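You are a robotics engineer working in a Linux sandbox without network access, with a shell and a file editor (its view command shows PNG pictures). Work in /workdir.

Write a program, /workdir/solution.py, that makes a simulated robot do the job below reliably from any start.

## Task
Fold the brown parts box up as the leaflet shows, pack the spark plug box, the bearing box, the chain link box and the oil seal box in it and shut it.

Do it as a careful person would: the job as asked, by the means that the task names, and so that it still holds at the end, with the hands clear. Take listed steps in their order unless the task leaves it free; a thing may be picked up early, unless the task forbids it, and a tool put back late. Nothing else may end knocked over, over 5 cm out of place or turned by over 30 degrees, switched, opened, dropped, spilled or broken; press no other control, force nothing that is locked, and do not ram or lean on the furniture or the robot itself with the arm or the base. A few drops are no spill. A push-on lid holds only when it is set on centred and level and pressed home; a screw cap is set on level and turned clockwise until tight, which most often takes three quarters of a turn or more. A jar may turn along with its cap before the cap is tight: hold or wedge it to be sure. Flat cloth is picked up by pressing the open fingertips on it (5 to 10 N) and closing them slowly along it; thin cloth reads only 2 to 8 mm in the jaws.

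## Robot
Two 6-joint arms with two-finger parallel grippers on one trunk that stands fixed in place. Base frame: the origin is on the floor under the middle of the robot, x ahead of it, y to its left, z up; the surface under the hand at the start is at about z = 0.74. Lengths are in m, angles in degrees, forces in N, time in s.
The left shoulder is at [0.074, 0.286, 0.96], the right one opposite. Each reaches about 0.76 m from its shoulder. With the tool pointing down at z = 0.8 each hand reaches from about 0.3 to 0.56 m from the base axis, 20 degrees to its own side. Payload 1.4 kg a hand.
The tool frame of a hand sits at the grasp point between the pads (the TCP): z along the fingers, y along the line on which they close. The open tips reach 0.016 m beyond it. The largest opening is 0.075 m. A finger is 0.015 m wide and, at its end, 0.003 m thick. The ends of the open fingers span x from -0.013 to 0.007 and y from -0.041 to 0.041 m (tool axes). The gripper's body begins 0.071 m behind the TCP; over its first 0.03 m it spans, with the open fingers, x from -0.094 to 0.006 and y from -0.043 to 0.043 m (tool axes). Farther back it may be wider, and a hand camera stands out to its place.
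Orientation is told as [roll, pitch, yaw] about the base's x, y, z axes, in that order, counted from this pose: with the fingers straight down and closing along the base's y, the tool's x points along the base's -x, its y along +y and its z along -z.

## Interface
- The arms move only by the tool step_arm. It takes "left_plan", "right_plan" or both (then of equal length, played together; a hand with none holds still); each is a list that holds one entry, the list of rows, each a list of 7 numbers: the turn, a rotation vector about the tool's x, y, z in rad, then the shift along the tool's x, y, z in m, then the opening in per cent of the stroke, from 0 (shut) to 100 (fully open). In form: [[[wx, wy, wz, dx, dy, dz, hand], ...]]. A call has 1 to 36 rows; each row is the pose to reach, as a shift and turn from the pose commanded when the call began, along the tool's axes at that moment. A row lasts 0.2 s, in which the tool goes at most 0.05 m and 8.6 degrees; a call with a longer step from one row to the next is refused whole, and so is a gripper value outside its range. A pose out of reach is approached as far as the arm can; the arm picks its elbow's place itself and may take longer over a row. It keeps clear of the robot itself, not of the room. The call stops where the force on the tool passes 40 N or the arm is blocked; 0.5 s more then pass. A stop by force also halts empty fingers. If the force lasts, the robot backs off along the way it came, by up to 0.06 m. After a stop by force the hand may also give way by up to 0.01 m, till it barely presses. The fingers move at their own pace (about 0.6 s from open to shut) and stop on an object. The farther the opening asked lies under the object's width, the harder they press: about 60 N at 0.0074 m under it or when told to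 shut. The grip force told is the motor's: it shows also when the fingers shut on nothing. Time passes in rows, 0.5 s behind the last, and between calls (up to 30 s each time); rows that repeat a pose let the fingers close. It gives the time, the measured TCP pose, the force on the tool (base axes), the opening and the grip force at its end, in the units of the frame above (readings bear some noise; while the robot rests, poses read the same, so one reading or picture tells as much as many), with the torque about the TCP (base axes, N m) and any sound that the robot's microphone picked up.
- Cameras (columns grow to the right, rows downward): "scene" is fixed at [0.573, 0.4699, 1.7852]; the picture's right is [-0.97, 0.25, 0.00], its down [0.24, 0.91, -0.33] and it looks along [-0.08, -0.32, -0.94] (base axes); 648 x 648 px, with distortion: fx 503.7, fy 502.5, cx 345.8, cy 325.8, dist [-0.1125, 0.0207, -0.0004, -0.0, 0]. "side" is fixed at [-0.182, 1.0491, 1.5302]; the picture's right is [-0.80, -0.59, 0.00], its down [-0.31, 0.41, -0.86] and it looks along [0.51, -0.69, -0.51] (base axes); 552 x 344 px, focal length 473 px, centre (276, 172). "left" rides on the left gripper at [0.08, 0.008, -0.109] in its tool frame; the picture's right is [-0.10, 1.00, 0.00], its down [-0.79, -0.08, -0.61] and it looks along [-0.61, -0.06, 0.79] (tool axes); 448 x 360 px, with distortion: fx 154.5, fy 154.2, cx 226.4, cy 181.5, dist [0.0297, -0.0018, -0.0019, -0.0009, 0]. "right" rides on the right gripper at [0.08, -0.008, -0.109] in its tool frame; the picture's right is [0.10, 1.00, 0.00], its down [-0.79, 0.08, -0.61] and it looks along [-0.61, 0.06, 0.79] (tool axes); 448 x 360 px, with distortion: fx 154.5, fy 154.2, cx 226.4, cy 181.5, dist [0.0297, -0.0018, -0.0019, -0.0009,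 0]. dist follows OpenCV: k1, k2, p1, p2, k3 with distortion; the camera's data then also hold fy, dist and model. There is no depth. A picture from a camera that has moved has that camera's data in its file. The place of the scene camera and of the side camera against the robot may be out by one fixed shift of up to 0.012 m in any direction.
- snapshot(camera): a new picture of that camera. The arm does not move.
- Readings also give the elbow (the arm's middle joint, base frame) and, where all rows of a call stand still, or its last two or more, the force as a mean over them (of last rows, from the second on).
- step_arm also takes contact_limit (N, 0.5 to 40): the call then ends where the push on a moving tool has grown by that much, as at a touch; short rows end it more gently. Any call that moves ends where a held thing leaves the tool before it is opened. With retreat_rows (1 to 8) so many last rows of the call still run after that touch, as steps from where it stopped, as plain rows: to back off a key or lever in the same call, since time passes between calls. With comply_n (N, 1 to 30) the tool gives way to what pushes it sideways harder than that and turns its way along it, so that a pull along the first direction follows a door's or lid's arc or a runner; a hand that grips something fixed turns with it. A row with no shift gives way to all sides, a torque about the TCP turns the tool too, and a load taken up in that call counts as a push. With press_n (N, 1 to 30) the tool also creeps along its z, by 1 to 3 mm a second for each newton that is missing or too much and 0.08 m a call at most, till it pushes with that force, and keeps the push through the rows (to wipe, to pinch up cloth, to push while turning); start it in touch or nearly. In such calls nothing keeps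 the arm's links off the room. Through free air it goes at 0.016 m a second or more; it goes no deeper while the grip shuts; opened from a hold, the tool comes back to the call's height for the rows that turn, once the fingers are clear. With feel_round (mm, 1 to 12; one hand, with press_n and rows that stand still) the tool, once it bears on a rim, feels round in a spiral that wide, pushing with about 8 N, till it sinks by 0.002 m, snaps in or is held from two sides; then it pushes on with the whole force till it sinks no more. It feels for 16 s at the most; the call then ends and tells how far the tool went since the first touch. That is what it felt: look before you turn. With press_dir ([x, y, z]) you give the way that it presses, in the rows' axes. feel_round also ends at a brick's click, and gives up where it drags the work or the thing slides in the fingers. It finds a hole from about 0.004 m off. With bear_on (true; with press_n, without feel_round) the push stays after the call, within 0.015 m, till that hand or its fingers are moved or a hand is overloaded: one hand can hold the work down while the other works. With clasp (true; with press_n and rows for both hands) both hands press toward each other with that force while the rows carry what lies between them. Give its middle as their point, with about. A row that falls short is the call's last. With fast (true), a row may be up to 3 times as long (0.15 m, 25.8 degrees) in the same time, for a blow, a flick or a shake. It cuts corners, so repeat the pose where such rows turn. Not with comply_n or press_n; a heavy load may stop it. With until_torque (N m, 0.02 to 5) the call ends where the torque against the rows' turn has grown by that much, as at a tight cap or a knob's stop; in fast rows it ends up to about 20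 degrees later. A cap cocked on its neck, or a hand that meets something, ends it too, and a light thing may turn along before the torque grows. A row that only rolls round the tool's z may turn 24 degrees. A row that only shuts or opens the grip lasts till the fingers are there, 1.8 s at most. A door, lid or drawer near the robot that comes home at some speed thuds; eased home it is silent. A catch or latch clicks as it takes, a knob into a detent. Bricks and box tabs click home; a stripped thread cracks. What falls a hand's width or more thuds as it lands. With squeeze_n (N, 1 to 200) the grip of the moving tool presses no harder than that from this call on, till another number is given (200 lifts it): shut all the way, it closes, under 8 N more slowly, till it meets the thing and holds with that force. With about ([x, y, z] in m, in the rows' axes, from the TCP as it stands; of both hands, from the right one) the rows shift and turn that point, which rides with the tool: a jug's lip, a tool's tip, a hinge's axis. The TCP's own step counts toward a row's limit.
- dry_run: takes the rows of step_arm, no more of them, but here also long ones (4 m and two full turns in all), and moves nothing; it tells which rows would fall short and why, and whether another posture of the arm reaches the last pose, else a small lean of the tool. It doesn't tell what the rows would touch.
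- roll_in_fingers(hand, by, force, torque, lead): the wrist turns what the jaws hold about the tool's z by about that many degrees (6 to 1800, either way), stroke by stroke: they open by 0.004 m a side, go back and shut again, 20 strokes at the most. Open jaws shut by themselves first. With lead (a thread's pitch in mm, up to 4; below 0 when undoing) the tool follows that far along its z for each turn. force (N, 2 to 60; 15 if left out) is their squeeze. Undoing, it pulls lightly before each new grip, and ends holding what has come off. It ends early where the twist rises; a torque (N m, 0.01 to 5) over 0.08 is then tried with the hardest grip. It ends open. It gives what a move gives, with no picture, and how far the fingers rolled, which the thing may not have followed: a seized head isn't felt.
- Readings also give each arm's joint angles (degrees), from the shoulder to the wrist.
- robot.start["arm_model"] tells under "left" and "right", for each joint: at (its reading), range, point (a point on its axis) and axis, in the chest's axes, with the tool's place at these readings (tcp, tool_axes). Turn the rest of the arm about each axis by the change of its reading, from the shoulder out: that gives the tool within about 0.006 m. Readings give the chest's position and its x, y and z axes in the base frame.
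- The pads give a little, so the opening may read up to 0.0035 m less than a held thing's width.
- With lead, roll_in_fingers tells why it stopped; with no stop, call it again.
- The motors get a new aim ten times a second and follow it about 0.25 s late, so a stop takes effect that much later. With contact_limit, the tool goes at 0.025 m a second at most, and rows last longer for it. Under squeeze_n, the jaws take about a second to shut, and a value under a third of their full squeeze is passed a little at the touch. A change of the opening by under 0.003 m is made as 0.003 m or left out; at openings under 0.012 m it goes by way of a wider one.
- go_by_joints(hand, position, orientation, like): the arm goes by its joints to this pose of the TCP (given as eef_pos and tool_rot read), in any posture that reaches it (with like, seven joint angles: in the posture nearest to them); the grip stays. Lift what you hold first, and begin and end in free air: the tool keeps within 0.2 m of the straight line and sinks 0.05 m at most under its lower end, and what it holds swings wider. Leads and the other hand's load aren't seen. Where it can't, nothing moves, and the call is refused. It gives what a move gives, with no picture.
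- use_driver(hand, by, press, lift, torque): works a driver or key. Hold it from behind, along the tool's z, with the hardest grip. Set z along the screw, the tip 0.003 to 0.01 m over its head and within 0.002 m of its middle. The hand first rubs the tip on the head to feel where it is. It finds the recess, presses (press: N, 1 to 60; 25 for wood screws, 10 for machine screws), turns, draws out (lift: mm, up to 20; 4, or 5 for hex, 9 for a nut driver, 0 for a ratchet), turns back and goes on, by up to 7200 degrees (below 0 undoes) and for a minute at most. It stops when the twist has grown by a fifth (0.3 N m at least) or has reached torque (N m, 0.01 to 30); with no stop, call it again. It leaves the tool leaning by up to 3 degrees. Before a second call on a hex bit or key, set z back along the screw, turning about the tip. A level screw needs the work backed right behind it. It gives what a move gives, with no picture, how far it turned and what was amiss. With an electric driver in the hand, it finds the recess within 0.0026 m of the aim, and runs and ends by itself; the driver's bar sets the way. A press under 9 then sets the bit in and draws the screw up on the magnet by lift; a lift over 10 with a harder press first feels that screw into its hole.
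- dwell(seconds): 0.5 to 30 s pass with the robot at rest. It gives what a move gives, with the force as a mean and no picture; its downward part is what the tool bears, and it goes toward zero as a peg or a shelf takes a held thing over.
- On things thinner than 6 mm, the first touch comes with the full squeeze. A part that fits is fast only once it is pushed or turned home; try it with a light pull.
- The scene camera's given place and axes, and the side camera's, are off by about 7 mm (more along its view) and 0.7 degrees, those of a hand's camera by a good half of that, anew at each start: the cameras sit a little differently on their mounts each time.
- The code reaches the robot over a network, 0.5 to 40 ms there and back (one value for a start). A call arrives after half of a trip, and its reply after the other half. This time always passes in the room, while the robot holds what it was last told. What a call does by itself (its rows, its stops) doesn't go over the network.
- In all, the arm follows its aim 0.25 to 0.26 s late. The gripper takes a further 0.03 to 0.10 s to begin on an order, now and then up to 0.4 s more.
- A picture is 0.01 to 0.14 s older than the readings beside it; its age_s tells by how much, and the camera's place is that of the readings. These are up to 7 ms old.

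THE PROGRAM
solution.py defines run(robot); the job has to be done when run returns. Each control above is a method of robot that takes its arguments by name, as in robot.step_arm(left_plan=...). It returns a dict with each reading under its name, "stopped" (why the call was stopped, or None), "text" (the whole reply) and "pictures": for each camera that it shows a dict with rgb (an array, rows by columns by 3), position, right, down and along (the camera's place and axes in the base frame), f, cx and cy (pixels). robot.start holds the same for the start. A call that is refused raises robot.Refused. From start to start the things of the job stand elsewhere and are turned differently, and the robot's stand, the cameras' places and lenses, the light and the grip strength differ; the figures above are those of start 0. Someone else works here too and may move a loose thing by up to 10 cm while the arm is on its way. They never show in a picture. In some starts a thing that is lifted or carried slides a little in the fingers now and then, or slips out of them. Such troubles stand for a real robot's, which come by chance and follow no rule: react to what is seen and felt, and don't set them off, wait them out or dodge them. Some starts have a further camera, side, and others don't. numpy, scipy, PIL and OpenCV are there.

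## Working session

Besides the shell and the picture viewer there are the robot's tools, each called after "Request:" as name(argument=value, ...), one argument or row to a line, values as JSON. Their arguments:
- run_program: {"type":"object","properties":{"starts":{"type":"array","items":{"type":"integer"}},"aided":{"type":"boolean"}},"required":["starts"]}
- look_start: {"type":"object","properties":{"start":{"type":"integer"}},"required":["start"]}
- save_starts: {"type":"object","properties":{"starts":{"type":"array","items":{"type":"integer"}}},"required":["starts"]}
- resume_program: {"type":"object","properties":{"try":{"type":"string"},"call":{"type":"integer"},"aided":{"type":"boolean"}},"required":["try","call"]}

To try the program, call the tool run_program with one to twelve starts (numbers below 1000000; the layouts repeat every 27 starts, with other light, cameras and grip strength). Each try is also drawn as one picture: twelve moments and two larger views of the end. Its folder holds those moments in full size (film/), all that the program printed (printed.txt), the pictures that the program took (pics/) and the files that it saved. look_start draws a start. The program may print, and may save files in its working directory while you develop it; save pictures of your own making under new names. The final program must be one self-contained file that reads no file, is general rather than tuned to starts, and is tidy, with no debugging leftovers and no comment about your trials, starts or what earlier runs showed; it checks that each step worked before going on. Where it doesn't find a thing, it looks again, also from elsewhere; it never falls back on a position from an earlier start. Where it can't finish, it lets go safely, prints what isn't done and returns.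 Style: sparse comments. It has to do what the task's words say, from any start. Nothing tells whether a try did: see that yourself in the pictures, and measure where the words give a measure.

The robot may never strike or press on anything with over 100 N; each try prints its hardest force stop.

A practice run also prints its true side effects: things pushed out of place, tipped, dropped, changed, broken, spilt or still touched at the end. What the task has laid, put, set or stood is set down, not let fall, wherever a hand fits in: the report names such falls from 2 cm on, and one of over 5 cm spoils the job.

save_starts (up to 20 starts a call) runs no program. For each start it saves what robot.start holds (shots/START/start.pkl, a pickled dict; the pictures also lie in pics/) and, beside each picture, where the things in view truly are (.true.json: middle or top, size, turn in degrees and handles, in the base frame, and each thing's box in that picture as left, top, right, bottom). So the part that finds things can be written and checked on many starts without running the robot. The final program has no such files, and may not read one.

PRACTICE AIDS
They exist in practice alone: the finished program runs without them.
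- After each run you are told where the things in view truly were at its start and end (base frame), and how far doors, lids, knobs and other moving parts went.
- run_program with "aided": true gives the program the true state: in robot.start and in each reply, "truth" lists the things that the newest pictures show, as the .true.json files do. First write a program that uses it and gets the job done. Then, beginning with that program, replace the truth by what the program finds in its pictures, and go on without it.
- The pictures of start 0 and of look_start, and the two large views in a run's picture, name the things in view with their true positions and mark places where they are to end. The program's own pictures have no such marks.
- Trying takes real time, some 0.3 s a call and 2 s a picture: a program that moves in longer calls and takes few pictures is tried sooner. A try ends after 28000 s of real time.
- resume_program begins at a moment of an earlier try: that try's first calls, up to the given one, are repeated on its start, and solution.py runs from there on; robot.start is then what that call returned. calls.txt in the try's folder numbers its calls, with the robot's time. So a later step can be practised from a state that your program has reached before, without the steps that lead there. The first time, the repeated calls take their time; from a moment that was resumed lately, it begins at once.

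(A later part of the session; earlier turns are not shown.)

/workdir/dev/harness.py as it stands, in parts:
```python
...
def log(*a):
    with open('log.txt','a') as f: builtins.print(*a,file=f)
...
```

Request:
run_program(
  starts=[2,5,6,7,9,10,21,23,26],
  aided=true,
)

```text
start 2: the program ran to its end; ended at 837 s after 522 calls; force stops 1, the hardest at 40 N; side effects: none; picture: runs/072_start2/film.png
truly, at the start (base frame, m): brown parts box middle [0.522, 0.152, 0.741], turned 30.0 degrees; spark plug box middle [0.427, -0.219, 0.76], turned -25.0 degrees; brown parts box inside top [0.521, 0.153, 0.743], turned 30.0 degrees; bearing box middle [0.504, -0.255, 0.758], turned -25.0 degrees; chain link box middle [0.477, -0.114, 0.758], turned -25.0 degrees; oil seal box middle [0.554, -0.15, 0.757], turned -25.0 degrees; brown parts box left back ear middle [0.367, 0.174, 0.741], turned to 0.0 degrees (shut 90.0, open 0.0); brown parts box left side middle [0.416, 0.09, 0.741], turned to 0.0 degrees (shut 90.0, open 0.0); order board middle [0.493, -0.185, 0.744], turned -25.0 degrees; brown parts box left lid wing middle [0.329, 0.262, 0.741], turned to 0.0 degrees (shut 90.0, open 0.0); brown parts box left front ear middle [0.465, 0.006, 0.741], turned to -0.0 degrees (shut 90.0, open 0.0); brown parts box back wall middle [0.473, 0.236, 0.741], turned to -0.0 degrees (shut 90.0, open 0.0); brown parts box lid middle [0.426, 0.315, 0.741], turned to 0.0 degrees (shut 90.0, open 0.0); brown parts box front wall middle [0.57, 0.068, 0.741], turned to -0.0 degrees (shut 90.0, open 0.0); brown parts box wall top middle [0.585, 0.043, 0.741], turned to -0.0 degrees (shut 90.0, open 0.0); brown parts box inner wall middle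 [0.599, 0.018, 0.741], turned to -0.0 degrees (shut 90.0, open 0.0)
truly, at the end (base frame, m): brown parts box middle [0.331, 0.064, 0.741], turned -65.0 degrees; spark plug box middle [0.289, 0.081, 0.754], turned 24.0 degrees; brown parts box inside top [0.332, 0.065, 0.743], turned -65.0 degrees; bearing box middle [0.331, 0.121, 0.752], turned 23.0 degrees; chain link box middle [0.375, 0.069, 0.752], turned 24.0 degrees; oil seal box middle [0.334, 0.008, 0.751], turned 23.0 degrees; brown parts box left lid wing middle [0.369, 0.182, 0.847], turned to 92.0 degrees (shut 90.0, open 0.0); brown parts box left side middle [0.29, 0.151, 0.767], turned to 90.1 degrees (shut 90.0, open 0.0); brown parts box left back ear middle [0.364, 0.154, 0.767], turned to 91.0 degrees (shut 90.0, open 0.0); brown parts box lid flap middle [0.403, 0.097, 0.915], turned to 74.5 degrees (shut 90.0, open 0.0); brown parts box left front ear middle [0.24, 0.096, 0.767], turned to 89.6 degrees (shut 90.0, open 0.0); brown parts box lid middle [0.425, 0.107, 0.844], turned to 47.3 degrees (shut 90.0, open 0.0); brown parts box wall top middle [0.268, 0.035, 0.793], turned to 86.8 degrees (shut 90.0, open 0.0); brown parts box back wall middle [0.412, 0.101, 0.76], turned to 45.5 degrees (shut 90.0, open 0.0); brown parts box inner wall middle [0.272, 0.037, 0.768], turned to 92.4 degrees (shut 90.0, open 0.0); brown parts box front wall middle [0.265, 0.034, 0.767], turned to 89.5 degrees (shut 90.0, open 0.0)
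truly, parts that move: brown parts box left back ear turns from 90 (shut) to 0 (open) degrees: 0 at the start, -78.9 to 158.5 on the way, 91 at the end; brown parts box left side turns from 90 (shut) to 0 (open) degrees: 0 at the start, 0 to 161.5 on the way, 90.1 at the end; brown parts box left lid wing turns from 90 (shut) to 0 (open) degrees: 0 at the start, 0 to 172 on the way, 92 at the end; brown parts box left front ear turns from 90 (shut) to 0 (open) degrees: -0 at the start, -78.9 to 153.7 on the way, 89.6 at the end; brown parts box back wall turns from 90 (shut) to 0 (open) degrees: -0 at the start, -3.8 to 90.5 on the way, 45.5 at the end; brown parts box lid turns from 90 (shut) to 0 (open) degrees: 0 at the start, -3.5 to 88.9 on the way, 47.3 at the end; brown parts box front wall turns from 90 (shut) to 0 (open) degrees: -0 at the start, -0 to 90.5 on the way, 89.5 at the end; brown parts box wall top turns from 90 (shut) to 0 (open) degrees: -0 at the start, -0 to 98 on the way, 86.8 at the end
lay the blank ready: the arm stopped: stopped in row 2 (right hand): the force on the tool passed its limit at 40 N (the readings are from after the stop); the commanded pose is now the measured one
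shut the lid: the lid has sprung up
shut the lid: the box isn't seen
shut the lid: the box isn't seen

start 5: the program ran to its end; ended at 380 s after 207 calls; force stops 0; side effects: none; picture: runs/072_start5/film.png
truly, at the start (base frame, m): brown parts box middle [0.436, 0.222, 0.741], turned -100.0 degrees; spark plug box middle [0.445, -0.021, 0.76], turned -131.0 degrees; brown parts box inside top [0.438, 0.221, 0.743], turned -100.0 degrees; bearing box middle [0.389, -0.086, 0.758], turned -131.0 degrees; chain link box middle [0.533, -0.097, 0.758], turned -131.0 degrees; oil seal box middle [0.477, -0.161, 0.757], turned -131.0 degrees; order board middle [0.459, -0.093, 0.744], turned -131.0 degrees; brown parts box right front ear middle [0.319, 0.118, 0.741], turned to -0.0 degrees (shut 90.0, open 0.0); brown parts box wall top middle [0.312, 0.243, 0.741], turned to -0.0 degrees (shut 90.0, open 0.0); brown parts box front wall middle [0.34, 0.238, 0.741], turned to -0.0 degrees (shut 90.0, open 0.0); brown parts box inner wall middle [0.284, 0.248, 0.741], turned to -0.0 degrees (shut 90.0, open 0.0); brown parts box right side middle [0.415, 0.101, 0.741], turned to 0.0 degrees (shut 90.0, open 0.0); brown parts box right back ear middle [0.511, 0.085, 0.741], turned to 0.0 degrees (shut 90.0, open 0.0); brown parts box left front ear middle [0.36, 0.358, 0.741], turned to -0.0 degrees (shut 90.0, open 0.0); brown parts box back wall middle [0.532, 0.205, 0.741], turned to -0.0 degrees (shut 90.0, open 0.0); brown parts box left side middle [0.456, 0.342, 0.741], turned to 0.0 degrees (shut 90.0, open 0.0)
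truly, at the end (base frame, m): brown parts box middle [0.486, 0.24, 0.742], turned -99.0 degrees; spark plug box middle [0.445, -0.021, 0.76], turned -131.0 degrees; brown parts box inside top [0.488, 0.24, 0.743], turned -99.0 degrees; bearing box middle [0.389, -0.086, 0.758], turned -131.0 degrees; chain link box middle [0.533, -0.097, 0.758], turned -131.0 degrees; oil seal box middle [0.477, -0.161, 0.757], turned -131.0 degrees; brown parts box inner wall middle [0.333, 0.265, 0.742], turned to 0.0 degrees (shut 90.0, open 0.0); brown parts box wall top middle [0.361, 0.261, 0.742], turned to -0.0 degrees (shut 90.0, open 0.0); brown parts box left front ear middle [0.409, 0.376, 0.744], turned to 0.1 degrees (shut 90.0, open 0.0); brown parts box front wall middle [0.39, 0.256, 0.742], turned to 0.0 degrees (shut 90.0, open 0.0); brown parts box right front ear middle [0.37, 0.135, 0.742], turned to 0.0 degrees (shut 90.0, open 0.0); brown parts box left side middle [0.506, 0.361, 0.744], turned to 6.6 degrees (shut 90.0, open 0.0); brown parts box right side middle [0.466, 0.12, 0.742], turned to 0.0 degrees (shut 90.0, open 0.0); order board middle [0.459, -0.093, 0.744], turned -131.0 degrees; brown parts box left back ear middle [0.601, 0.345, 0.745], turned to 0.1 degrees (shut 90.0, open 0.0); brown parts box back wall middle [0.582, 0.224, 0.742], turned to 0.0 degrees (shut 90.0, open 0.0)
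truly, parts that move: brown parts box right front ear turns from 90 (shut) to 0 (open) degrees: -0 at the start, -0 to -0 on the way, 0 at the end; brown parts box wall top turns from 90 (shut) to 0 (open) degrees: -0 at the start, -0 to -0 on the way, -0 at the end; brown parts box front wall turns from 90 (shut) to 0 (open) degrees: -0 at the start, -0 to -0 on the way, 0 at the end; brown parts box inner wall turns from 90 (shut) to 0 (open) degrees: -0 at the start, -0 to -0 on the way, 0 at the end; brown parts box right side turns from 90 (shut) to 0 (open) degrees: 0 at the start, 0 to 0 on the way, 0 at the end; brown parts box right back ear turns from 90 (shut) to 0 (open) degrees: 0 at the start, 0 to 0.1 on the way, 0.1 at the end; brown parts box left front ear turns from 90 (shut) to 0 (open) degrees: -0 at the start, -0 to 0.1 on the way, 0.1 at the end; brown parts box back wall turns from 90 (shut) to 0 (open) degrees: -0 at the start, -0 to -0 on the way, 0 at the end
fold the left side: the arm stopped: stopped in row 5 (left hand): the arm was blocked; the commanded pose is now the measured one
fold the left side: the arm stopped: stopped in row 7 (left hand): the arm was blocked (hand on something outside); the commanded pose is now the measured one
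fold the left side: the arm stopped: stopped in row 5 (left hand): the arm was blocked; the commanded pose is now the measured one
fold the left side: the arm stopped: stopped in row 6 (left hand): the arm was blocked; the commanded pose is now the measured one

start 6: the program ran to its end; ended at 947 s after 567 calls; force stops 0; side effects: none; picture: runs/072_start6/film.png
truly, at the start (base frame, m): brown parts box middle [0.481, 0.172, 0.741], turned -90.0 degrees; spark plug box middle [0.259, -0.231, 0.76], turned -13.0 degrees; brown parts box inside top [0.482, 0.172, 0.743], turned -90.0 degrees; bearing box middle [0.342, -0.249, 0.758], turned -13.0 degrees; chain link box middle [0.285, -0.118, 0.758], turned -13.0 degrees; oil seal box middle [0.368, -0.136, 0.757], turned -13.0 degrees; order board middle [0.316, -0.184, 0.744], turned -13.0 degrees; brown parts box right front ear middle [0.383, 0.051, 0.741], turned to -0.0 degrees (shut 90.0, open 0.0); brown parts box inner wall middle [0.326, 0.173, 0.741], turned to -0.0 degrees (shut 90.0, open 0.0); brown parts box wall top middle [0.355, 0.173, 0.741], turned to -0.0 degrees (shut 90.0, open 0.0); brown parts box front wall middle [0.383, 0.173, 0.741], turned to -0.0 degrees (shut 90.0, open 0.0); brown parts box right side middle [0.48, 0.05, 0.741], turned to 0.0 degrees (shut 90.0, open 0.0); brown parts box left front ear middle [0.384, 0.295, 0.741], turned to -0.0 degrees (shut 90.0, open 0.0); brown parts box right back ear middle [0.577, 0.05, 0.741], turned to 0.0 degrees (shut 90.0, open 0.0); brown parts box left side middle [0.481, 0.294, 0.741], turned to 0.0 degrees (shut 90.0, open 0.0); brown parts box back wall middle [0.578, 0.172, 0.741], turned to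 -0.0 degrees (shut 90.0, open 0.0)
truly, at the end (base frame, m): brown parts box middle [0.393, 0.046, 0.741], turned -91.0 degrees; spark plug box middle [0.363, 0.084, 0.754], turned -2.0 degrees; brown parts box inside top [0.395, 0.046, 0.743], turned -91.0 degrees; bearing box middle [0.415, 0.103, 0.752], turned 5.0 degrees; chain link box middle [0.433, 0.041, 0.752], turned -1.0 degrees; oil seal box middle [0.373, -0.004, 0.751], turned -3.0 degrees; order board middle [0.316, -0.184, 0.744], turned -13.0 degrees; brown parts box left front ear middle [0.326, 0.115, 0.767], turned to 89.6 degrees (shut 90.0, open 0.0); brown parts box left side middle [0.395, 0.143, 0.767], turned to 90.1 degrees (shut 90.0, open 0.0); brown parts box wall top middle [0.325, 0.048, 0.793], turned to 84.5 degrees (shut 90.0, open 0.0); brown parts box front wall middle [0.321, 0.048, 0.767], turned to 89.5 degrees (shut 90.0, open 0.0); brown parts box inner wall middle [0.328, 0.048, 0.768], turned to 94.7 degrees (shut 90.0, open 0.0); brown parts box left back ear middle [0.463, 0.113, 0.767], turned to 89.0 degrees (shut 90.0, open 0.0); brown parts box left lid wing middle [0.541, 0.136, 0.82], turned to 87.2 degrees (shut 90.0, open 0.0); brown parts box right side middle [0.391, -0.049, 0.767], turned to 91.5 degrees (shut 90.0, open 0.0); brown parts box right front ear middle [0.323, -0.019, 0.766], turned to 89.6 degrees (shut 90.0, open 0.0)
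truly, parts that move: brown parts box right front ear turns from 90 (shut) to 0 (open) degrees: -0 at the start, -75.6 to 157 on the way, 89.6 at the end; brown parts box inner wall turns from 90 (shut) to 0 (open) degrees: -0 at the start, -0 to 110 on the way, 94.7 at the end; brown parts box wall top turns from 90 (shut) to 0 (open) degrees: -0 at the start, -0 to 98.2 on the way, 84.5 at the end; brown parts box front wall turns from 90 (shut) to 0 (open) degrees: -0 at the start, -0 to 90.6 on the way, 89.5 at the end; brown parts box right side turns from 90 (shut) to 0 (open) degrees: 0 at the start, 0 to 160.2 on the way, 91.5 at the end; brown parts box left front ear turns from 90 (shut) to 0 (open) degrees: -0 at the start, -78.1 to 152.5 on the way, 89.6 at the end; brown parts box right back ear turns from 90 (shut) to 0 (open) degrees: 0 at the start, -75.6 to 156.8 on the way, 89.9 at the end; brown parts box left side turns from 90 (shut) to 0 (open) degrees: 0 at the start, 0 to 160.9 on the way, 90.1 at the end
raise the back wall: the arm stopped: stopped in row 15 (left hand): the arm was blocked; the commanded pose is now the measured one
raise the back wall: the arm stopped: stopped in row 4 (left hand): the arm was blocked; the commanded pose is now the measured one
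pack the spark plug box: the spark plug box isn't in the fingers
shut the lid: the lid has sprung up
fold the lid's flap: the box has moved

start 7: the program ran to its end; ended at 595 s after 337 calls; force stops 0; side effects: none; picture: runs/072_start7/film.png
truly, at the start (base frame, m): brown parts box middle [0.458, 0.233, 0.741], turned -99.0 degrees; spark plug box middle [0.491, -0.19, 0.76], turned 76.0 degrees; brown parts box inside top [0.46, 0.233, 0.743], turned -99.0 degrees; bearing box middle [0.511, -0.108, 0.758], turned 76.0 degrees; chain link box middle [0.378, -0.162, 0.758], turned 76.0 degrees; oil seal box middle [0.399, -0.08, 0.757], turned 76.0 degrees; brown parts box right front ear middle [0.343, 0.127, 0.741], turned to -0.0 degrees (shut 90.0, open 0.0); brown parts box right side middle [0.44, 0.112, 0.741], turned to 0.0 degrees (shut 90.0, open 0.0); brown parts box front wall middle [0.362, 0.248, 0.741], turned to -0.0 degrees (shut 90.0, open 0.0); brown parts box wall top middle [0.333, 0.252, 0.741], turned to -0.0 degrees (shut 90.0, open 0.0); brown parts box inner wall middle [0.305, 0.256, 0.741], turned to -0.0 degrees (shut 90.0, open 0.0); order board middle [0.445, -0.133, 0.744], turned 76.0 degrees; brown parts box right back ear middle [0.535, 0.098, 0.741], turned to 0.0 degrees (shut 90.0, open 0.0); brown parts box back wall middle [0.554, 0.219, 0.741], turned to -0.0 degrees (shut 90.0, open 0.0); brown parts box left front ear middle [0.38, 0.368, 0.741], turned to -0.0 degrees (shut 90.0, open 0.0); brown parts box left side middle [0.476, 0.354, 0.741], turned to 0.0 degrees (shut 90.0, open 0.0)
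truly, at the end (base frame, m): brown parts box middle [0.468, 0.191, 0.742], turned -86.0 degrees; spark plug box middle [0.491, -0.19, 0.76], turned 76.0 degrees; brown parts box inside top [0.47, 0.191, 0.743], turned -86.0 degrees; bearing box middle [0.511, -0.108, 0.758], turned 76.0 degrees; chain link box middle [0.378, -0.162, 0.758], turned 76.0 degrees; oil seal box middle [0.399, -0.08, 0.757], turned 76.0 degrees; brown parts box left front ear middle [0.393, 0.254, 0.768], turned to 85.5 degrees (shut 90.0, open 0.0); brown parts box wall top middle [0.365, 0.184, 0.785], turned to 36.4 degrees (shut 90.0, open 0.0); brown parts box inner wall middle [0.388, 0.186, 0.797], turned to 71.6 degrees (shut 90.0, open 0.0); brown parts box front wall middle [0.381, 0.185, 0.762], turned to 51.8 degrees (shut 90.0, open 0.0); brown parts box left side middle [0.462, 0.288, 0.767], turned to 87.6 degrees (shut 90.0, open 0.0); brown parts box right front ear middle [0.404, 0.114, 0.772], turned to 89.2 degrees (shut 90.0, open 0.0); order board middle [0.445, -0.133, 0.744], turned 76.0 degrees; brown parts box left back ear middle [0.551, 0.312, 0.767], turned to -39.2 degrees (shut 90.0, open 0.0); brown parts box right side middle [0.475, 0.09, 0.767], turned to 79.5 degrees (shut 90.0, open 0.0); brown parts box back wall middle [0.565, 0.197, 0.742], turned to -0.2 degrees (shut 90.0, open 0.0)
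truly, parts that move: brown parts box right front ear turns from 90 (shut) to 0 (open) degrees: -0 at the start, -76.5 to 157 on the way, 89.2 at the end; brown parts box right side turns from 90 (shut) to 0 (open) degrees: 0 at the start, 0 to 160.5 on the way, 79.5 at the end; brown parts box front wall turns from 90 (shut) to 0 (open) degrees: -0 at the start, -0 to 90.9 on the way, 51.8 at the end; brown parts box wall top turns from 90 (shut) to 0 (open) degrees: -0 at the start, -0 to 65.7 on the way, 36.4 at the end; brown parts box inner wall turns from 90 (shut) to 0 (open) degrees: -0 at the start, -0 to 120.7 on the way, 71.6 at the end; brown parts box right back ear turns from 90 (shut) to 0 (open) degrees: 0 at the start, -76.5 to 0.1 on the way, -29 at the end; brown parts box back wall turns from 90 (shut) to 0 (open) degrees: -0 at the start, -1.1 to 2.5 on the way, -0.2 at the end; brown parts box left front ear turns from 90 (shut) to 0 (open) degrees: -0 at the start, -78.4 to 150.5 on the way, 85.5 at the end
lock the front wall: the front wall's tabs haven't clicked home
lock the front wall: the front wall's tabs haven't clicked home
lock the front wall: the front wall's tabs haven't clicked home
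lock the front wall: the front wall's tabs haven't clicked home

start 9: the program ran to its end; ended at 807 s after 499 calls; force stops 0; side effects: none; picture: runs/072_start9/film.png
truly, at the start (base frame, m): brown parts box middle [0.494, 0.107, 0.741], turned 2.0 degrees; spark plug box middle [0.557, -0.187, 0.76], turned -159.0 degrees; brown parts box inside top [0.494, 0.109, 0.743], turned 2.0 degrees; bearing box middle [0.478, -0.217, 0.758], turned -159.0 degrees; chain link box middle [0.599, -0.295, 0.758], turned -159.0 degrees; oil seal box middle [0.519, -0.326, 0.757], turned -159.0 degrees; brown parts box left front ear middle [0.376, 0.004, 0.741], turned to -0.0 degrees (shut 90.0, open 0.0); brown parts box left side middle [0.372, 0.102, 0.741], turned to 0.0 degrees (shut 90.0, open 0.0); brown parts box left back ear middle [0.368, 0.198, 0.741], turned to 0.0 degrees (shut 90.0, open 0.0); brown parts box front wall middle [0.498, 0.01, 0.741], turned to -0.0 degrees (shut 90.0, open 0.0); brown parts box wall top middle [0.499, -0.019, 0.741], turned to -0.0 degrees (shut 90.0, open 0.0); brown parts box inner wall middle [0.5, -0.048, 0.741], turned to -0.0 degrees (shut 90.0, open 0.0); brown parts box back wall middle [0.49, 0.204, 0.741], turned to -0.0 degrees (shut 90.0, open 0.0); brown parts box left lid wing middle [0.374, 0.294, 0.741], turned to 0.0 degrees (shut 90.0, open 0.0); brown parts box lid middle [0.486, 0.296, 0.741], turned to 0.0 degrees (shut 90.0, open 0.0); brown parts box right front ear middle [0.62, 0.015, 0.741], turned to -0.0 degrees (shut 90.0, open 0.0)
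truly, at the end (base frame, m): brown parts box middle [0.382, -0.019, 0.741], turned -86.0 degrees; spark plug box middle [0.348, 0.009, 0.754], turned 3.0 degrees; brown parts box inside top [0.384, -0.019, 0.743], turned -86.0 degrees; bearing box middle [0.396, 0.037, 0.752], turned -86.0 degrees; chain link box middle [0.421, -0.03, 0.752], turned 2.0 degrees; oil seal box middle [0.363, -0.071, 0.751], turned 3.0 degrees; brown parts box right front ear middle [0.318, -0.089, 0.766], turned to 89.6 degrees (shut 90.0, open 0.0); brown parts box right side middle [0.388, -0.114, 0.767], turned to 91.5 degrees (shut 90.0, open 0.0); brown parts box right lid wing middle [0.463, -0.104, 0.847], turned to 94.4 degrees (shut 90.0, open 0.0); brown parts box left lid wing middle [0.452, 0.076, 0.847], turned to 94.2 degrees (shut 90.0, open 0.0); brown parts box left side middle [0.376, 0.077, 0.767], turned to 90.3 degrees (shut 90.0, open 0.0); brown parts box left front ear middle [0.309, 0.044, 0.767], turned to 89.6 degrees (shut 90.0, open 0.0); brown parts box wall top middle [0.313, -0.023, 0.793], turned to 87.2 degrees (shut 90.0, open 0.0); order board middle [0.536, -0.257, 0.744], turned -159.0 degrees; brown parts box front wall middle [0.31, -0.023, 0.767], turned to 89.5 degrees (shut 90.0, open 0.0); brown parts box inner wall middle [0.317, -0.023, 0.768], turned to 92.0 degrees (shut 90.0, open 0.0)
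truly, parts that move: brown parts box left front ear turns from 90 (shut) to 0 (open) degrees: -0 at the start, -78.9 to 154 on the way, 89.6 at the end; brown parts box left side turns from 90 (shut) to 0 (open) degrees: 0 at the start, 0 to 161.3 on the way, 90.3 at the end; brown parts box left back ear turns from 90 (shut) to 0 (open) degrees: 0 at the start, -78.9 to 157.6 on the way, 88.7 at the end; brown parts box front wall turns from 90 (shut) to 0 (open) degrees: -0 at the start, -0.1 to 90.6 on the way, 89.5 at the end; brown parts box wall top turns from 90 (shut) to 0 (open) degrees: -0 at the start, -0 to 98.3 on the way, 87.2 at the end; brown parts box inner wall turns from 90 (shut) to 0 (open) degrees: -0 at the start, -0 to 110 on the way, 92 at the end; brown parts box back wall turns from 90 (shut) to 0 (open) degrees: -0 at the start, -1.1 to 90.5 on the way, 73.7 at the end; brown parts box left lid wing turns from 90 (shut) to 0 (open) degrees: 0 at the start, 0 to 172 on the way, 94.2 at the end
shut the lid: the lid has sprung up

start 10: the program ran to its end; ended at 714 s after 434 calls; force stops 0; side effects: none; picture: runs/072_start10/film.png
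truly, at the start (base frame, m): brown parts box middle [0.438, 0.142, 0.741], turned -123.0 degrees; spark plug box middle [0.523, -0.195, 0.76], turned 129.0 degrees; brown parts box inside top [0.439, 0.141, 0.743], turned -123.0 degrees; bearing box middle [0.469, -0.128, 0.758], turned 129.0 degrees; chain link box middle [0.432, -0.267, 0.758], turned 129.0 degrees; oil seal box middle [0.379, -0.201, 0.757], turned 129.0 degrees; brown parts box right front ear middle [0.289, 0.094, 0.741], turned to -0.0 degrees (shut 90.0, open 0.0); brown parts box right side middle [0.371, 0.04, 0.741], turned to 0.0 degrees (shut 90.0, open 0.0); brown parts box front wall middle [0.357, 0.195, 0.741], turned to -0.0 degrees (shut 90.0, open 0.0); brown parts box wall top middle [0.332, 0.211, 0.741], turned to -0.0 degrees (shut 90.0, open 0.0); brown parts box inner wall middle [0.309, 0.227, 0.741], turned to -0.0 degrees (shut 90.0, open 0.0); brown parts box right back ear middle [0.452, -0.013, 0.741], turned to 0.0 degrees (shut 90.0, open 0.0); order board middle [0.449, -0.196, 0.744], turned 129.0 degrees; brown parts box back wall middle [0.519, 0.089, 0.741], turned to -0.0 degrees (shut 90.0, open 0.0); brown parts box left front ear middle [0.423, 0.298, 0.741], turned to -0.0 degrees (shut 90.0, open 0.0); brown parts box right lid wing middle [0.538, -0.057, 0.741], turned to 0.0 degrees (shut 90.0, open 0.0)
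truly, at the end (base frame, m): brown parts box middle [0.357, 0.047, 0.741], turned -81.0 degrees; spark plug box middle [0.321, 0.076, 0.754], turned -170.0 degrees; brown parts box inside top [0.359, 0.047, 0.743], turned -81.0 degrees; bearing box middle [0.371, 0.1, 0.752], turned -170.0 degrees; brown parts box left side middle [0.342, 0.142, 0.767], turned to 90.1 degrees (shut 90.0, open 0.0); brown parts box left lid wing middle [0.346, 0.137, 0.774], turned to 94.9 degrees (shut 90.0, open 0.0); brown parts box left front ear middle [0.279, 0.102, 0.767], turned to 89.6 degrees (shut 90.0, open 0.0); order board middle [0.45, -0.195, 0.744], turned 129.0 degrees; brown parts box left back ear middle [0.414, 0.125, 0.767], turned to 89.5 degrees (shut 90.0, open 0.0); brown parts box wall top middle [0.29, 0.036, 0.793], turned to 83.6 degrees (shut 90.0, open 0.0); brown parts box lid middle [0.364, 0.048, 0.793], turned to 91.6 degrees (shut 90.0, open 0.0); brown parts box lid flap middle [0.298, 0.037, 0.773], turned to 87.9 degrees (shut 90.0, open 0.0); brown parts box inner wall middle [0.293, 0.037, 0.768], turned to 95.6 degrees (shut 90.0, open 0.0); brown parts box front wall middle [0.286, 0.035, 0.767], turned to 89.5 degrees (shut 90.0, open 0.0); brown parts box right front ear middle [0.301, -0.03, 0.766], turned to 89.6 degrees (shut 90.0, open 0.0); brown parts box right side middle [0.373, -0.047, 0.767], turned to 91.5 degrees (shut 90.0, open 0.0)
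truly, parts that move: brown parts box right front ear turns from 90 (shut) to 0 (open) degrees: -0 at the start, -77.8 to 158.1 on the way, 89.6 at the end; brown parts box right side turns from 90 (shut) to 0 (open) degrees: 0 at the start, 0 to 160.8 on the way, 91.5 at the end; brown parts box front wall turns from 90 (shut) to 0 (open) degrees: -0 at the start, -0 to 90.6 on the way, 89.5 at the end; brown parts box wall top turns from 90 (shut) to 0 (open) degrees: -0 at the start, -0 to 98.1 on the way, 83.6 at the end; brown parts box inner wall turns from 90 (shut) to 0 (open) degrees: -0 at the start, -0 to 110.1 on the way, 95.6 at the end; brown parts box right back ear turns from 90 (shut) to 0 (open) degrees: 0 at the start, -77.7 to 158.4 on the way, 89.5 at the end; brown parts box back wall turns from 90 (shut) to 0 (open) degrees: -0 at the start, -1.1 to 90.5 on the way, 87.5 at the end; brown parts box left front ear turns from 90 (shut) to 0 (open) degrees: -0 at the start, -77.6 to 156.2 on the way, 89.6 at the end
raise the back wall: the arm stopped: stopped in row 3 (left hand): the arm was blocked; the commanded pose is now the measured one

start 21: the program ran to its end; ended at 756 s after 460 calls; force stops 0; side effects: none; picture: runs/072_start21/film.png
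truly, at the start (base frame, m): brown parts box middle [0.449, 0.241, 0.741], turned 2.0 degrees; spark plug box middle [0.333, -0.181, 0.76], turned -17.0 degrees; brown parts box inside top [0.449, 0.243, 0.743], turned 2.0 degrees; bearing box middle [0.414, -0.206, 0.758], turned -17.0 degrees; chain link box middle [0.367, -0.07, 0.758], turned -17.0 degrees; oil seal box middle [0.449, -0.096, 0.757], turned -17.0 degrees; brown parts box left front ear middle [0.33, 0.14, 0.741], turned to -0.0 degrees (shut 90.0, open 0.0); brown parts box left side middle [0.327, 0.237, 0.741], turned to 0.0 degrees (shut 90.0, open 0.0); order board middle [0.393, -0.139, 0.744], turned -17.0 degrees; brown parts box front wall middle [0.452, 0.144, 0.741], turned to -0.0 degrees (shut 90.0, open 0.0); brown parts box wall top middle [0.453, 0.115, 0.741], turned to -0.0 degrees (shut 90.0, open 0.0); brown parts box inner wall middle [0.454, 0.087, 0.741], turned to -0.0 degrees (shut 90.0, open 0.0); brown parts box left back ear middle [0.324, 0.334, 0.741], turned to 0.0 degrees (shut 90.0, open 0.0); brown parts box back wall middle [0.445, 0.339, 0.741], turned to -0.0 degrees (shut 90.0, open 0.0); brown parts box right front ear middle [0.574, 0.148, 0.741], turned to -0.0 degrees (shut 90.0, open 0.0); brown parts box right side middle [0.571, 0.245, 0.741], turned to 0.0 degrees (shut 90.0, open 0.0)
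truly, at the end (base frame, m): brown parts box middle [0.37, 0.116, 0.741], turned -89.0 degrees; spark plug box middle [0.343, 0.144, 0.754], turned 1.0 degrees; brown parts box inside top [0.371, 0.116, 0.743], turned -89.0 degrees; chain link box middle [0.413, 0.103, 0.752], turned 1.0 degrees; oil seal box middle [0.354, 0.058, 0.751], turned 3.0 degrees; brown parts box left front ear middle [0.3, 0.181, 0.767], turned to 89.6 degrees (shut 90.0, open 0.0); brown parts box left lid wing middle [0.371, 0.206, 0.775], turned to 94.6 degrees (shut 90.0, open 0.0); brown parts box left side middle [0.367, 0.212, 0.767], turned to 90.2 degrees (shut 90.0, open 0.0); brown parts box wall top middle [0.301, 0.114, 0.793], turned to 87.6 degrees (shut 90.0, open 0.0); brown parts box lid flap middle [0.309, 0.114, 0.775], turned to 88.5 degrees (shut 90.0, open 0.0); brown parts box front wall middle [0.298, 0.114, 0.767], turned to 89.4 degrees (shut 90.0, open 0.0); brown parts box inner wall middle [0.305, 0.114, 0.768], turned to 91.6 degrees (shut 90.0, open 0.0); brown parts box lid middle [0.377, 0.116, 0.794], turned to 91.0 degrees (shut 90.0, open 0.0); brown parts box left back ear middle [0.436, 0.185, 0.767], turned to 89.5 degrees (shut 90.0, open 0.0); order board middle [0.393, -0.139, 0.744], turned -17.0 degrees; brown parts box back wall middle [0.442, 0.118, 0.767], turned to 87.4 degrees (shut 90.0, open 0.0)
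truly, parts that move: brown parts box left front ear turns from 90 (shut) to 0 (open) degrees: -0 at the start, -78.8 to 153.1 on the way, 89.6 at the end; brown parts box left side turns from 90 (shut) to 0 (open) degrees: 0 at the start, 0 to 161.2 on the way, 90.2 at the end; brown parts box front wall turns from 90 (shut) to 0 (open) degrees: -0 at the start, -0 to 90.5 on the way, 89.4 at the end; brown parts box wall top turns from 90 (shut) to 0 (open) degrees: -0 at the start, -0 to 98 on the way, 87.6 at the end; brown parts box inner wall turns from 90 (shut) to 0 (open) degrees: -0 at the start, -0 to 108.9 on the way, 91.6 at the end; brown parts box left back ear turns from 90 (shut) to 0 (open) degrees: 0 at the start, -78.7 to 157 on the way, 89.5 at the end; brown parts box back wall turns from 90 (shut) to 0 (open) degrees: -0 at the start, -1.1 to 90.5 on the way, 87.4 at the end; brown parts box right front ear turns from 90 (shut) to 0 (open) degrees: -0 at the start, -75.1 to 158.3 on the way, 89.6 at the end

start 23: the program ran to its end; ended at 814 s after 501 calls; force stops 2, the hardest at 58 N; side effects: none; picture: runs/072_start23/film.png
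truly, at the start (base frame, m): brown parts box middle [0.458, 0.084, 0.741], turned -102.0 degrees; spark plug box middle [0.504, -0.324, 0.76], turned 45.0 degrees; brown parts box inside top [0.46, 0.084, 0.743], turned -102.0 degrees; bearing box middle [0.564, -0.264, 0.758], turned 45.0 degrees; chain link box middle [0.422, -0.242, 0.758], turned 45.0 degrees; oil seal box middle [0.482, -0.182, 0.757], turned 45.0 degrees; brown parts box right front ear middle [0.338, -0.015, 0.741], turned to -0.0 degrees (shut 90.0, open 0.0); brown parts box inner wall middle [0.307, 0.116, 0.741], turned to -0.0 degrees (shut 90.0, open 0.0); brown parts box wall top middle [0.335, 0.11, 0.741], turned to -0.0 degrees (shut 90.0, open 0.0); brown parts box front wall middle [0.363, 0.104, 0.741], turned to -0.0 degrees (shut 90.0, open 0.0); brown parts box right side middle [0.434, -0.035, 0.741], turned to 0.0 degrees (shut 90.0, open 0.0); brown parts box left front ear middle [0.388, 0.224, 0.741], turned to -0.0 degrees (shut 90.0, open 0.0); brown parts box right back ear middle [0.528, -0.055, 0.741], turned to 0.0 degrees (shut 90.0, open 0.0); brown parts box left side middle [0.483, 0.204, 0.741], turned to 0.0 degrees (shut 90.0, open 0.0); brown parts box back wall middle [0.554, 0.064, 0.741], turned to -0.0 degrees (shut 90.0, open 0.0); order board middle [0.495, -0.251, 0.744], turned 45.0 degrees
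truly, at the end (base frame, m): brown parts box middle [0.357, -0.028, 0.741], turned -80.0 degrees; spark plug box middle [0.322, 0.0, 0.754], turned -170.0 degrees; brown parts box inside top [0.359, -0.028, 0.743], turned -80.0 degrees; bearing box middle [0.369, 0.029, 0.752], turned 99.0 degrees; chain link box middle [0.399, -0.027, 0.752], turned -171.0 degrees; oil seal box middle [0.349, -0.082, 0.751], turned -170.0 degrees; brown parts box right front ear middle [0.302, -0.106, 0.767], turned to 89.6 degrees (shut 90.0, open 0.0); brown parts box right side middle [0.374, -0.123, 0.767], turned to 90.7 degrees (shut 90.0, open 0.0); order board middle [0.495, -0.251, 0.744], turned 45.0 degrees; brown parts box wall top middle [0.29, -0.04, 0.793], turned to 89.1 degrees (shut 90.0, open 0.0); brown parts box front wall middle [0.286, -0.041, 0.767], turned to 89.4 degrees (shut 90.0, open 0.0); brown parts box left side middle [0.34, 0.067, 0.767], turned to 90.2 degrees (shut 90.0, open 0.0); brown parts box inner wall middle [0.293, -0.04, 0.768], turned to 90.1 degrees (shut 90.0, open 0.0); brown parts box right back ear middle [0.437, -0.082, 0.767], turned to 87.9 degrees (shut 90.0, open 0.0); brown parts box left front ear middle [0.278, 0.026, 0.767], turned to 89.6 degrees (shut 90.0, open 0.0); brown parts box left lid wing middle [0.477, 0.086, 0.828], turned to 94.3 degrees (shut 90.0, open 0.0)
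truly, parts that move: brown parts box right front ear turns from 90 (shut) to 0 (open) degrees: -0 at the start, -77.5 to 156.1 on the way, 89.6 at the end; brown parts box inner wall turns from 90 (shut) to 0 (open) degrees: -0 at the start, -0 to 112.1 on the way, 90.1 at the end; brown parts box wall top turns from 90 (shut) to 0 (open) degrees: -0 at the start, -0 to 98.1 on the way, 89.1 at the end; brown parts box front wall turns from 90 (shut) to 0 (open) degrees: -0 at the start, -0 to 90.6 on the way, 89.4 at the end; brown parts box right side turns from 90 (shut) to 0 (open) degrees: 0 at the start, 0 to 160.8 on the way, 90.7 at the end; brown parts box left front ear turns from 90 (shut) to 0 (open) degrees: -0 at the start, -78.4 to 157.8 on the way, 89.6 at the end; brown parts box right back ear turns from 90 (shut) to 0 (open) degrees: 0 at the start, -77.4 to 152.7 on the way, 87.9 at the end; brown parts box left side turns from 90 (shut) to 0 (open) degrees: 0 at the start, 0 to 161 on the way, 90.2 at the end
raise the back wall: the arm stopped: stopped in row 3 (left hand): the force on the tool passed its limit at 40 N (the readings are from after the stop); the commanded pose is now the measured one
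shut the lid: the lid has sprung up
fold the lid's flap: the arm stopped: stopped in row 12 (right hand): the force on the tool passed its limit at 58 N (the readings are from after the stop); the commanded pose is now the measured one
fold the lid's flap: the box isn't seen
fold the lid's flap: the box isn't seen

start 26: the program ran to its end; ended at 289 s after 160 calls; force stops 0; side effects: none; picture: runs/072_start26/film.png
truly, at the start (base frame, m): brown parts box middle [0.444, 0.197, 0.741], turned -102.0 degrees; spark plug box middle [0.507, -0.187, 0.76], turned 25.0 degrees; brown parts box inside top [0.446, 0.197, 0.743], turned -102.0 degrees; bearing box middle [0.584, -0.151, 0.758], turned 25.0 degrees; chain link box middle [0.459, -0.081, 0.758], turned 25.0 degrees; oil seal box middle [0.536, -0.046, 0.757], turned 25.0 degrees; brown parts box front wall middle [0.349, 0.218, 0.741], turned to -0.0 degrees (shut 90.0, open 0.0); brown parts box wall top middle [0.321, 0.224, 0.741], turned to -0.0 degrees (shut 90.0, open 0.0); brown parts box inner wall middle [0.293, 0.23, 0.741], turned to -0.0 degrees (shut 90.0, open 0.0); brown parts box right front ear middle [0.323, 0.099, 0.741], turned to -0.0 degrees (shut 90.0, open 0.0); brown parts box right side middle [0.418, 0.078, 0.741], turned to 0.0 degrees (shut 90.0, open 0.0); brown parts box left front ear middle [0.375, 0.337, 0.741], turned to -0.0 degrees (shut 90.0, open 0.0); brown parts box left side middle [0.47, 0.317, 0.741], turned to 0.0 degrees (shut 90.0, open 0.0); brown parts box back wall middle [0.539, 0.177, 0.741], turned to -0.0 degrees (shut 90.0, open 0.0); brown parts box right back ear middle [0.513, 0.058, 0.741], turned to 0.0 degrees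 (shut 90.0, open 0.0); brown parts box left back ear middle [0.565, 0.296, 0.741], turned to 0.0 degrees (shut 90.0, open 0.0)
truly, at the end (base frame, m): brown parts box middle [0.502, 0.224, 0.742], turned -100.0 degrees; spark plug box middle [0.507, -0.187, 0.76], turned 25.0 degrees; brown parts box inside top [0.504, 0.224, 0.743], turned -100.0 degrees; bearing box middle [0.584, -0.151, 0.758], turned 25.0 degrees; chain link box middle [0.459, -0.081, 0.758], turned 25.0 degrees; oil seal box middle [0.536, -0.046, 0.757], turned 25.0 degrees; brown parts box inner wall middle [0.35, 0.251, 0.742], turned to -0.0 degrees (shut 90.0, open 0.0); brown parts box wall top middle [0.378, 0.246, 0.742], turned to -0.0 degrees (shut 90.0, open 0.0); brown parts box left front ear middle [0.428, 0.361, 0.742], turned to 0.1 degrees (shut 90.0, open 0.0); brown parts box front wall middle [0.406, 0.241, 0.742], turned to 0.0 degrees (shut 90.0, open 0.0); brown parts box right front ear middle [0.385, 0.121, 0.742], turned to 0.1 degrees (shut 90.0, open 0.0); brown parts box left side middle [0.524, 0.344, 0.742], turned to 0.0 degrees (shut 90.0, open 0.0); brown parts box right side middle [0.48, 0.104, 0.742], turned to 0.0 degrees (shut 90.0, open 0.0); order board middle [0.524, -0.115, 0.744], turned 25.0 degrees; brown parts box left back ear middle [0.619, 0.327, 0.742], turned to 0.1 degrees (shut 90.0, open 0.0); brown parts box back wall middle [0.598, 0.207, 0.742], turned to 0.0 degrees (shut 90.0, open 0.0)
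truly, parts that move: brown parts box front wall turns from 90 (shut) to 0 (open) degrees: -0 at the start, -0 to -0 on the way, 0 at the end; brown parts box wall top turns from 90 (shut) to 0 (open) degrees: -0 at the start, -0 to -0 on the way, -0 at the end; brown parts box inner wall turns from 90 (shut) to 0 (open) degrees: -0 at the start, -0 to -0 on the way, -0 at the end; brown parts box right front ear turns from 90 (shut) to 0 (open) degrees: -0 at the start, -0 to 0.1 on the way, 0.1 at the end; brown parts box right side turns from 90 (shut) to 0 (open) degrees: 0 at the start, 0 to 0 on the way, 0 at the end; brown parts box left front ear turns from 90 (shut) to 0 (open) degrees: -0 at the start, -0 to 0.1 on the way, 0.1 at the end; brown parts box left side turns from 90 (shut) to 0 (open) degrees: 0 at the start, 0 to 0 on the way, 0 at the end; brown parts box back wall turns from 90 (shut) to 0 (open) degrees: -0 at the start, -0 to -0 on the way, 0 at the end
```

```bash
cd /workdir && cat > dev/lc <<'E'
#!/bin/bash
# lc RUNDIR from to : compact log between call numbers
awk -v a=$2 -v b=$3 '{n=$1; if($1=="#")n=$2; if(n ~ /^[0-9]+$/)c=n+0; if(c>=a&&c<=b)print}' /workdir/runs/$1/log.txt | sed -E 's/ m [-0-9].*//; s/array//g; s/; the commanded pose is now the measured one//; s/ \(the readings are from after the stop\)//; s/stopped in //; s/the force on the tool passed its limit/F/; s/ +/ /g' | grep -v '^!!.*arm stopped' | cut -c1-${4:-170}
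E
chmod +x dev/lc; grep -h -B3 -A1 blocked runs/072_start26/log.txt | grep -v '^!!' | head -12 | cut -c1-200; for s in 5 6 10 23; do echo $s; grep -m1 -B3 'blocked\|F.* 40 N\|limit at 40' runs/072_start$s/log.txt | sed -E 's/ m [-0-9].*//' | cut -c1-190; done; grep -h rock runs/072_*/log.txt | tr '\n' ' '; ls runs/072_start5/film
```

```text
5
   lean off 69 right 10
 75 fold_side box(479,232,-99) err(4,7,-0.9) Ls=5/0
 80 fold_side box(480,233,-99) err(4,7,-1.2) Ls=15/13
   # 81 ['the left forearm leant on something, up to 12 N', 'stopped in row 5 (left hand): the arm was blocked; the commanded pose is now the measured one'] [array([12.,  5., -2.]), array([3
6
219 t=362 cpu=40 RAISE THE BACK WALL
 223 stay box(372,62,-91) err(-7,-8,0.5) Lbe=91/91 Rbe=90/90
 231 tip_over box(371,64,-91) err(-7,-7,0.7) back=18/18 Lbe=91/90 Rbe=90/89
   # 232 ['the left forearm leant on something, up to 17 N', 'stopped in row 15 (left hand): the arm was blocked; the commanded pose is now the measured one'] [array([ 7.,  1., -3.]), array(
10
   # 233 ['the left forearm leant on something, up to 8 N'] [array([1., 1., 3.]), array([4., 1., 3.])]
 236 stay box(369,97,-92) err(-2,-6,-0.7) back=19 Lbe=88 Rbe=86/87
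   near things -18 call 239
   # 239 ['the left forearm leant on something, up to 15 N', 'stopped in row 3 (left hand): the arm was blocked; the commanded pose is now the measured one'] [array([ 8.,  1., -3.]), array([
23
 229 tip_over box(387,-3,-72) err(7,4,-1.9) back=19/19 Lbe=89/89 Rbe=87/87
 233 stay box(386,-4,-71) err(8,4,-1.2) back=18 Lbe=89 Rbe=87/87
   near things -21 call 236
   # 236 ['stopped in row 3 (left hand): the force on the tool passed its limit at 40 N (the readings are from after the stop); the commanded pose is now the measured one'] [array([ 1., -0.,
   rock -13    rock -8    rock -13    rock -17    rock -13    rock -20    rock -20    rock -20    rock -20    rock -13 00_0s.png
01_28s.png
02_45s.png
03_73s.png
04_111s.png
05_144s.png
06_173s.png
07_219s.png
08_273s.png
09_323s.png
10_344s.png
11_380s.png
```

View /workdir/runs/072_start5/film.png

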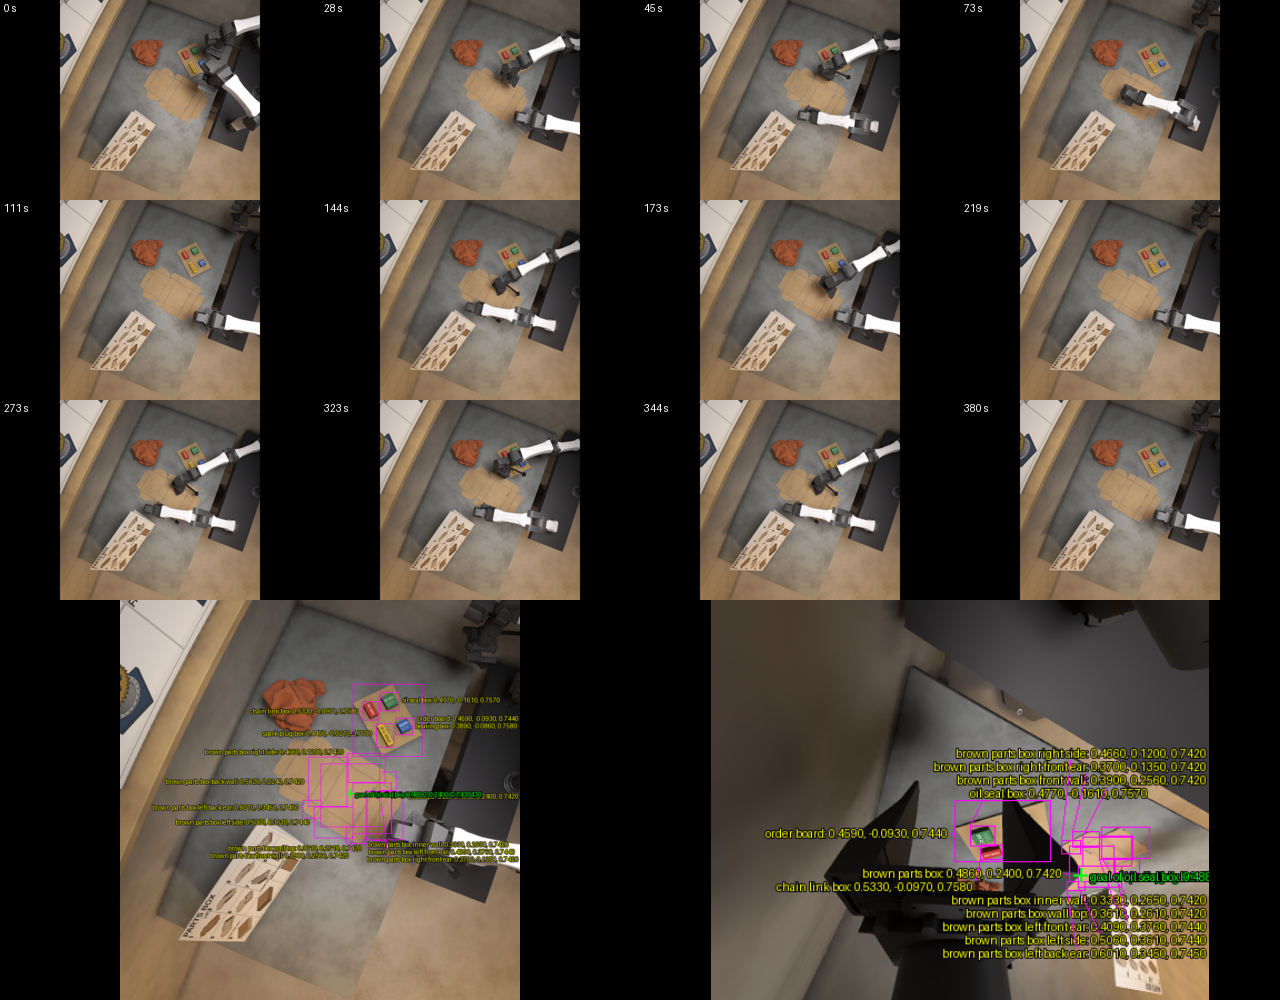

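```bash
cd /workdir; ls; wc -l src/*; ls dev; ls runs | tail -20
```

```text
dev
pics
runs
shots
solution.py
src
start0
      0 src/__pycache__
    110 src/a_geom.py
     68 src/b_card.py
    305 src/c_arm.py
    269 src/d_eye.py
    119 src/e_table.py
    221 src/f_bench.py
    147 src/g_place.py
    228 src/h_fold.py
    199 src/i_shut.py
    104 src/j_run.py
   1770 total
__pycache__
base.py
bot0.py
build.py
cal0.pkl
cal0.py
cal1.py
cal2.py
cal3.py
exp.py
fing.py
flatfit.py
handview.py
harness.py
items_test.py
l2
lab.py
lay.py
layouts.pkl
lc
ll
mont.py
offs.pkl
prim.py
re_look.py
show.py
sub.py
tmpl.py
view.py
vis.py
067_start3
067_start4
067_start5
067_start6
067_start7
067_start8
067_start9
068_start4
069_start4
070_start4
071_start4
072_start10
072_start2
072_start21
072_start23
072_start26
072_start5
072_start6
072_start7
072_start9wc: src/__pycache__: Is a directory
```

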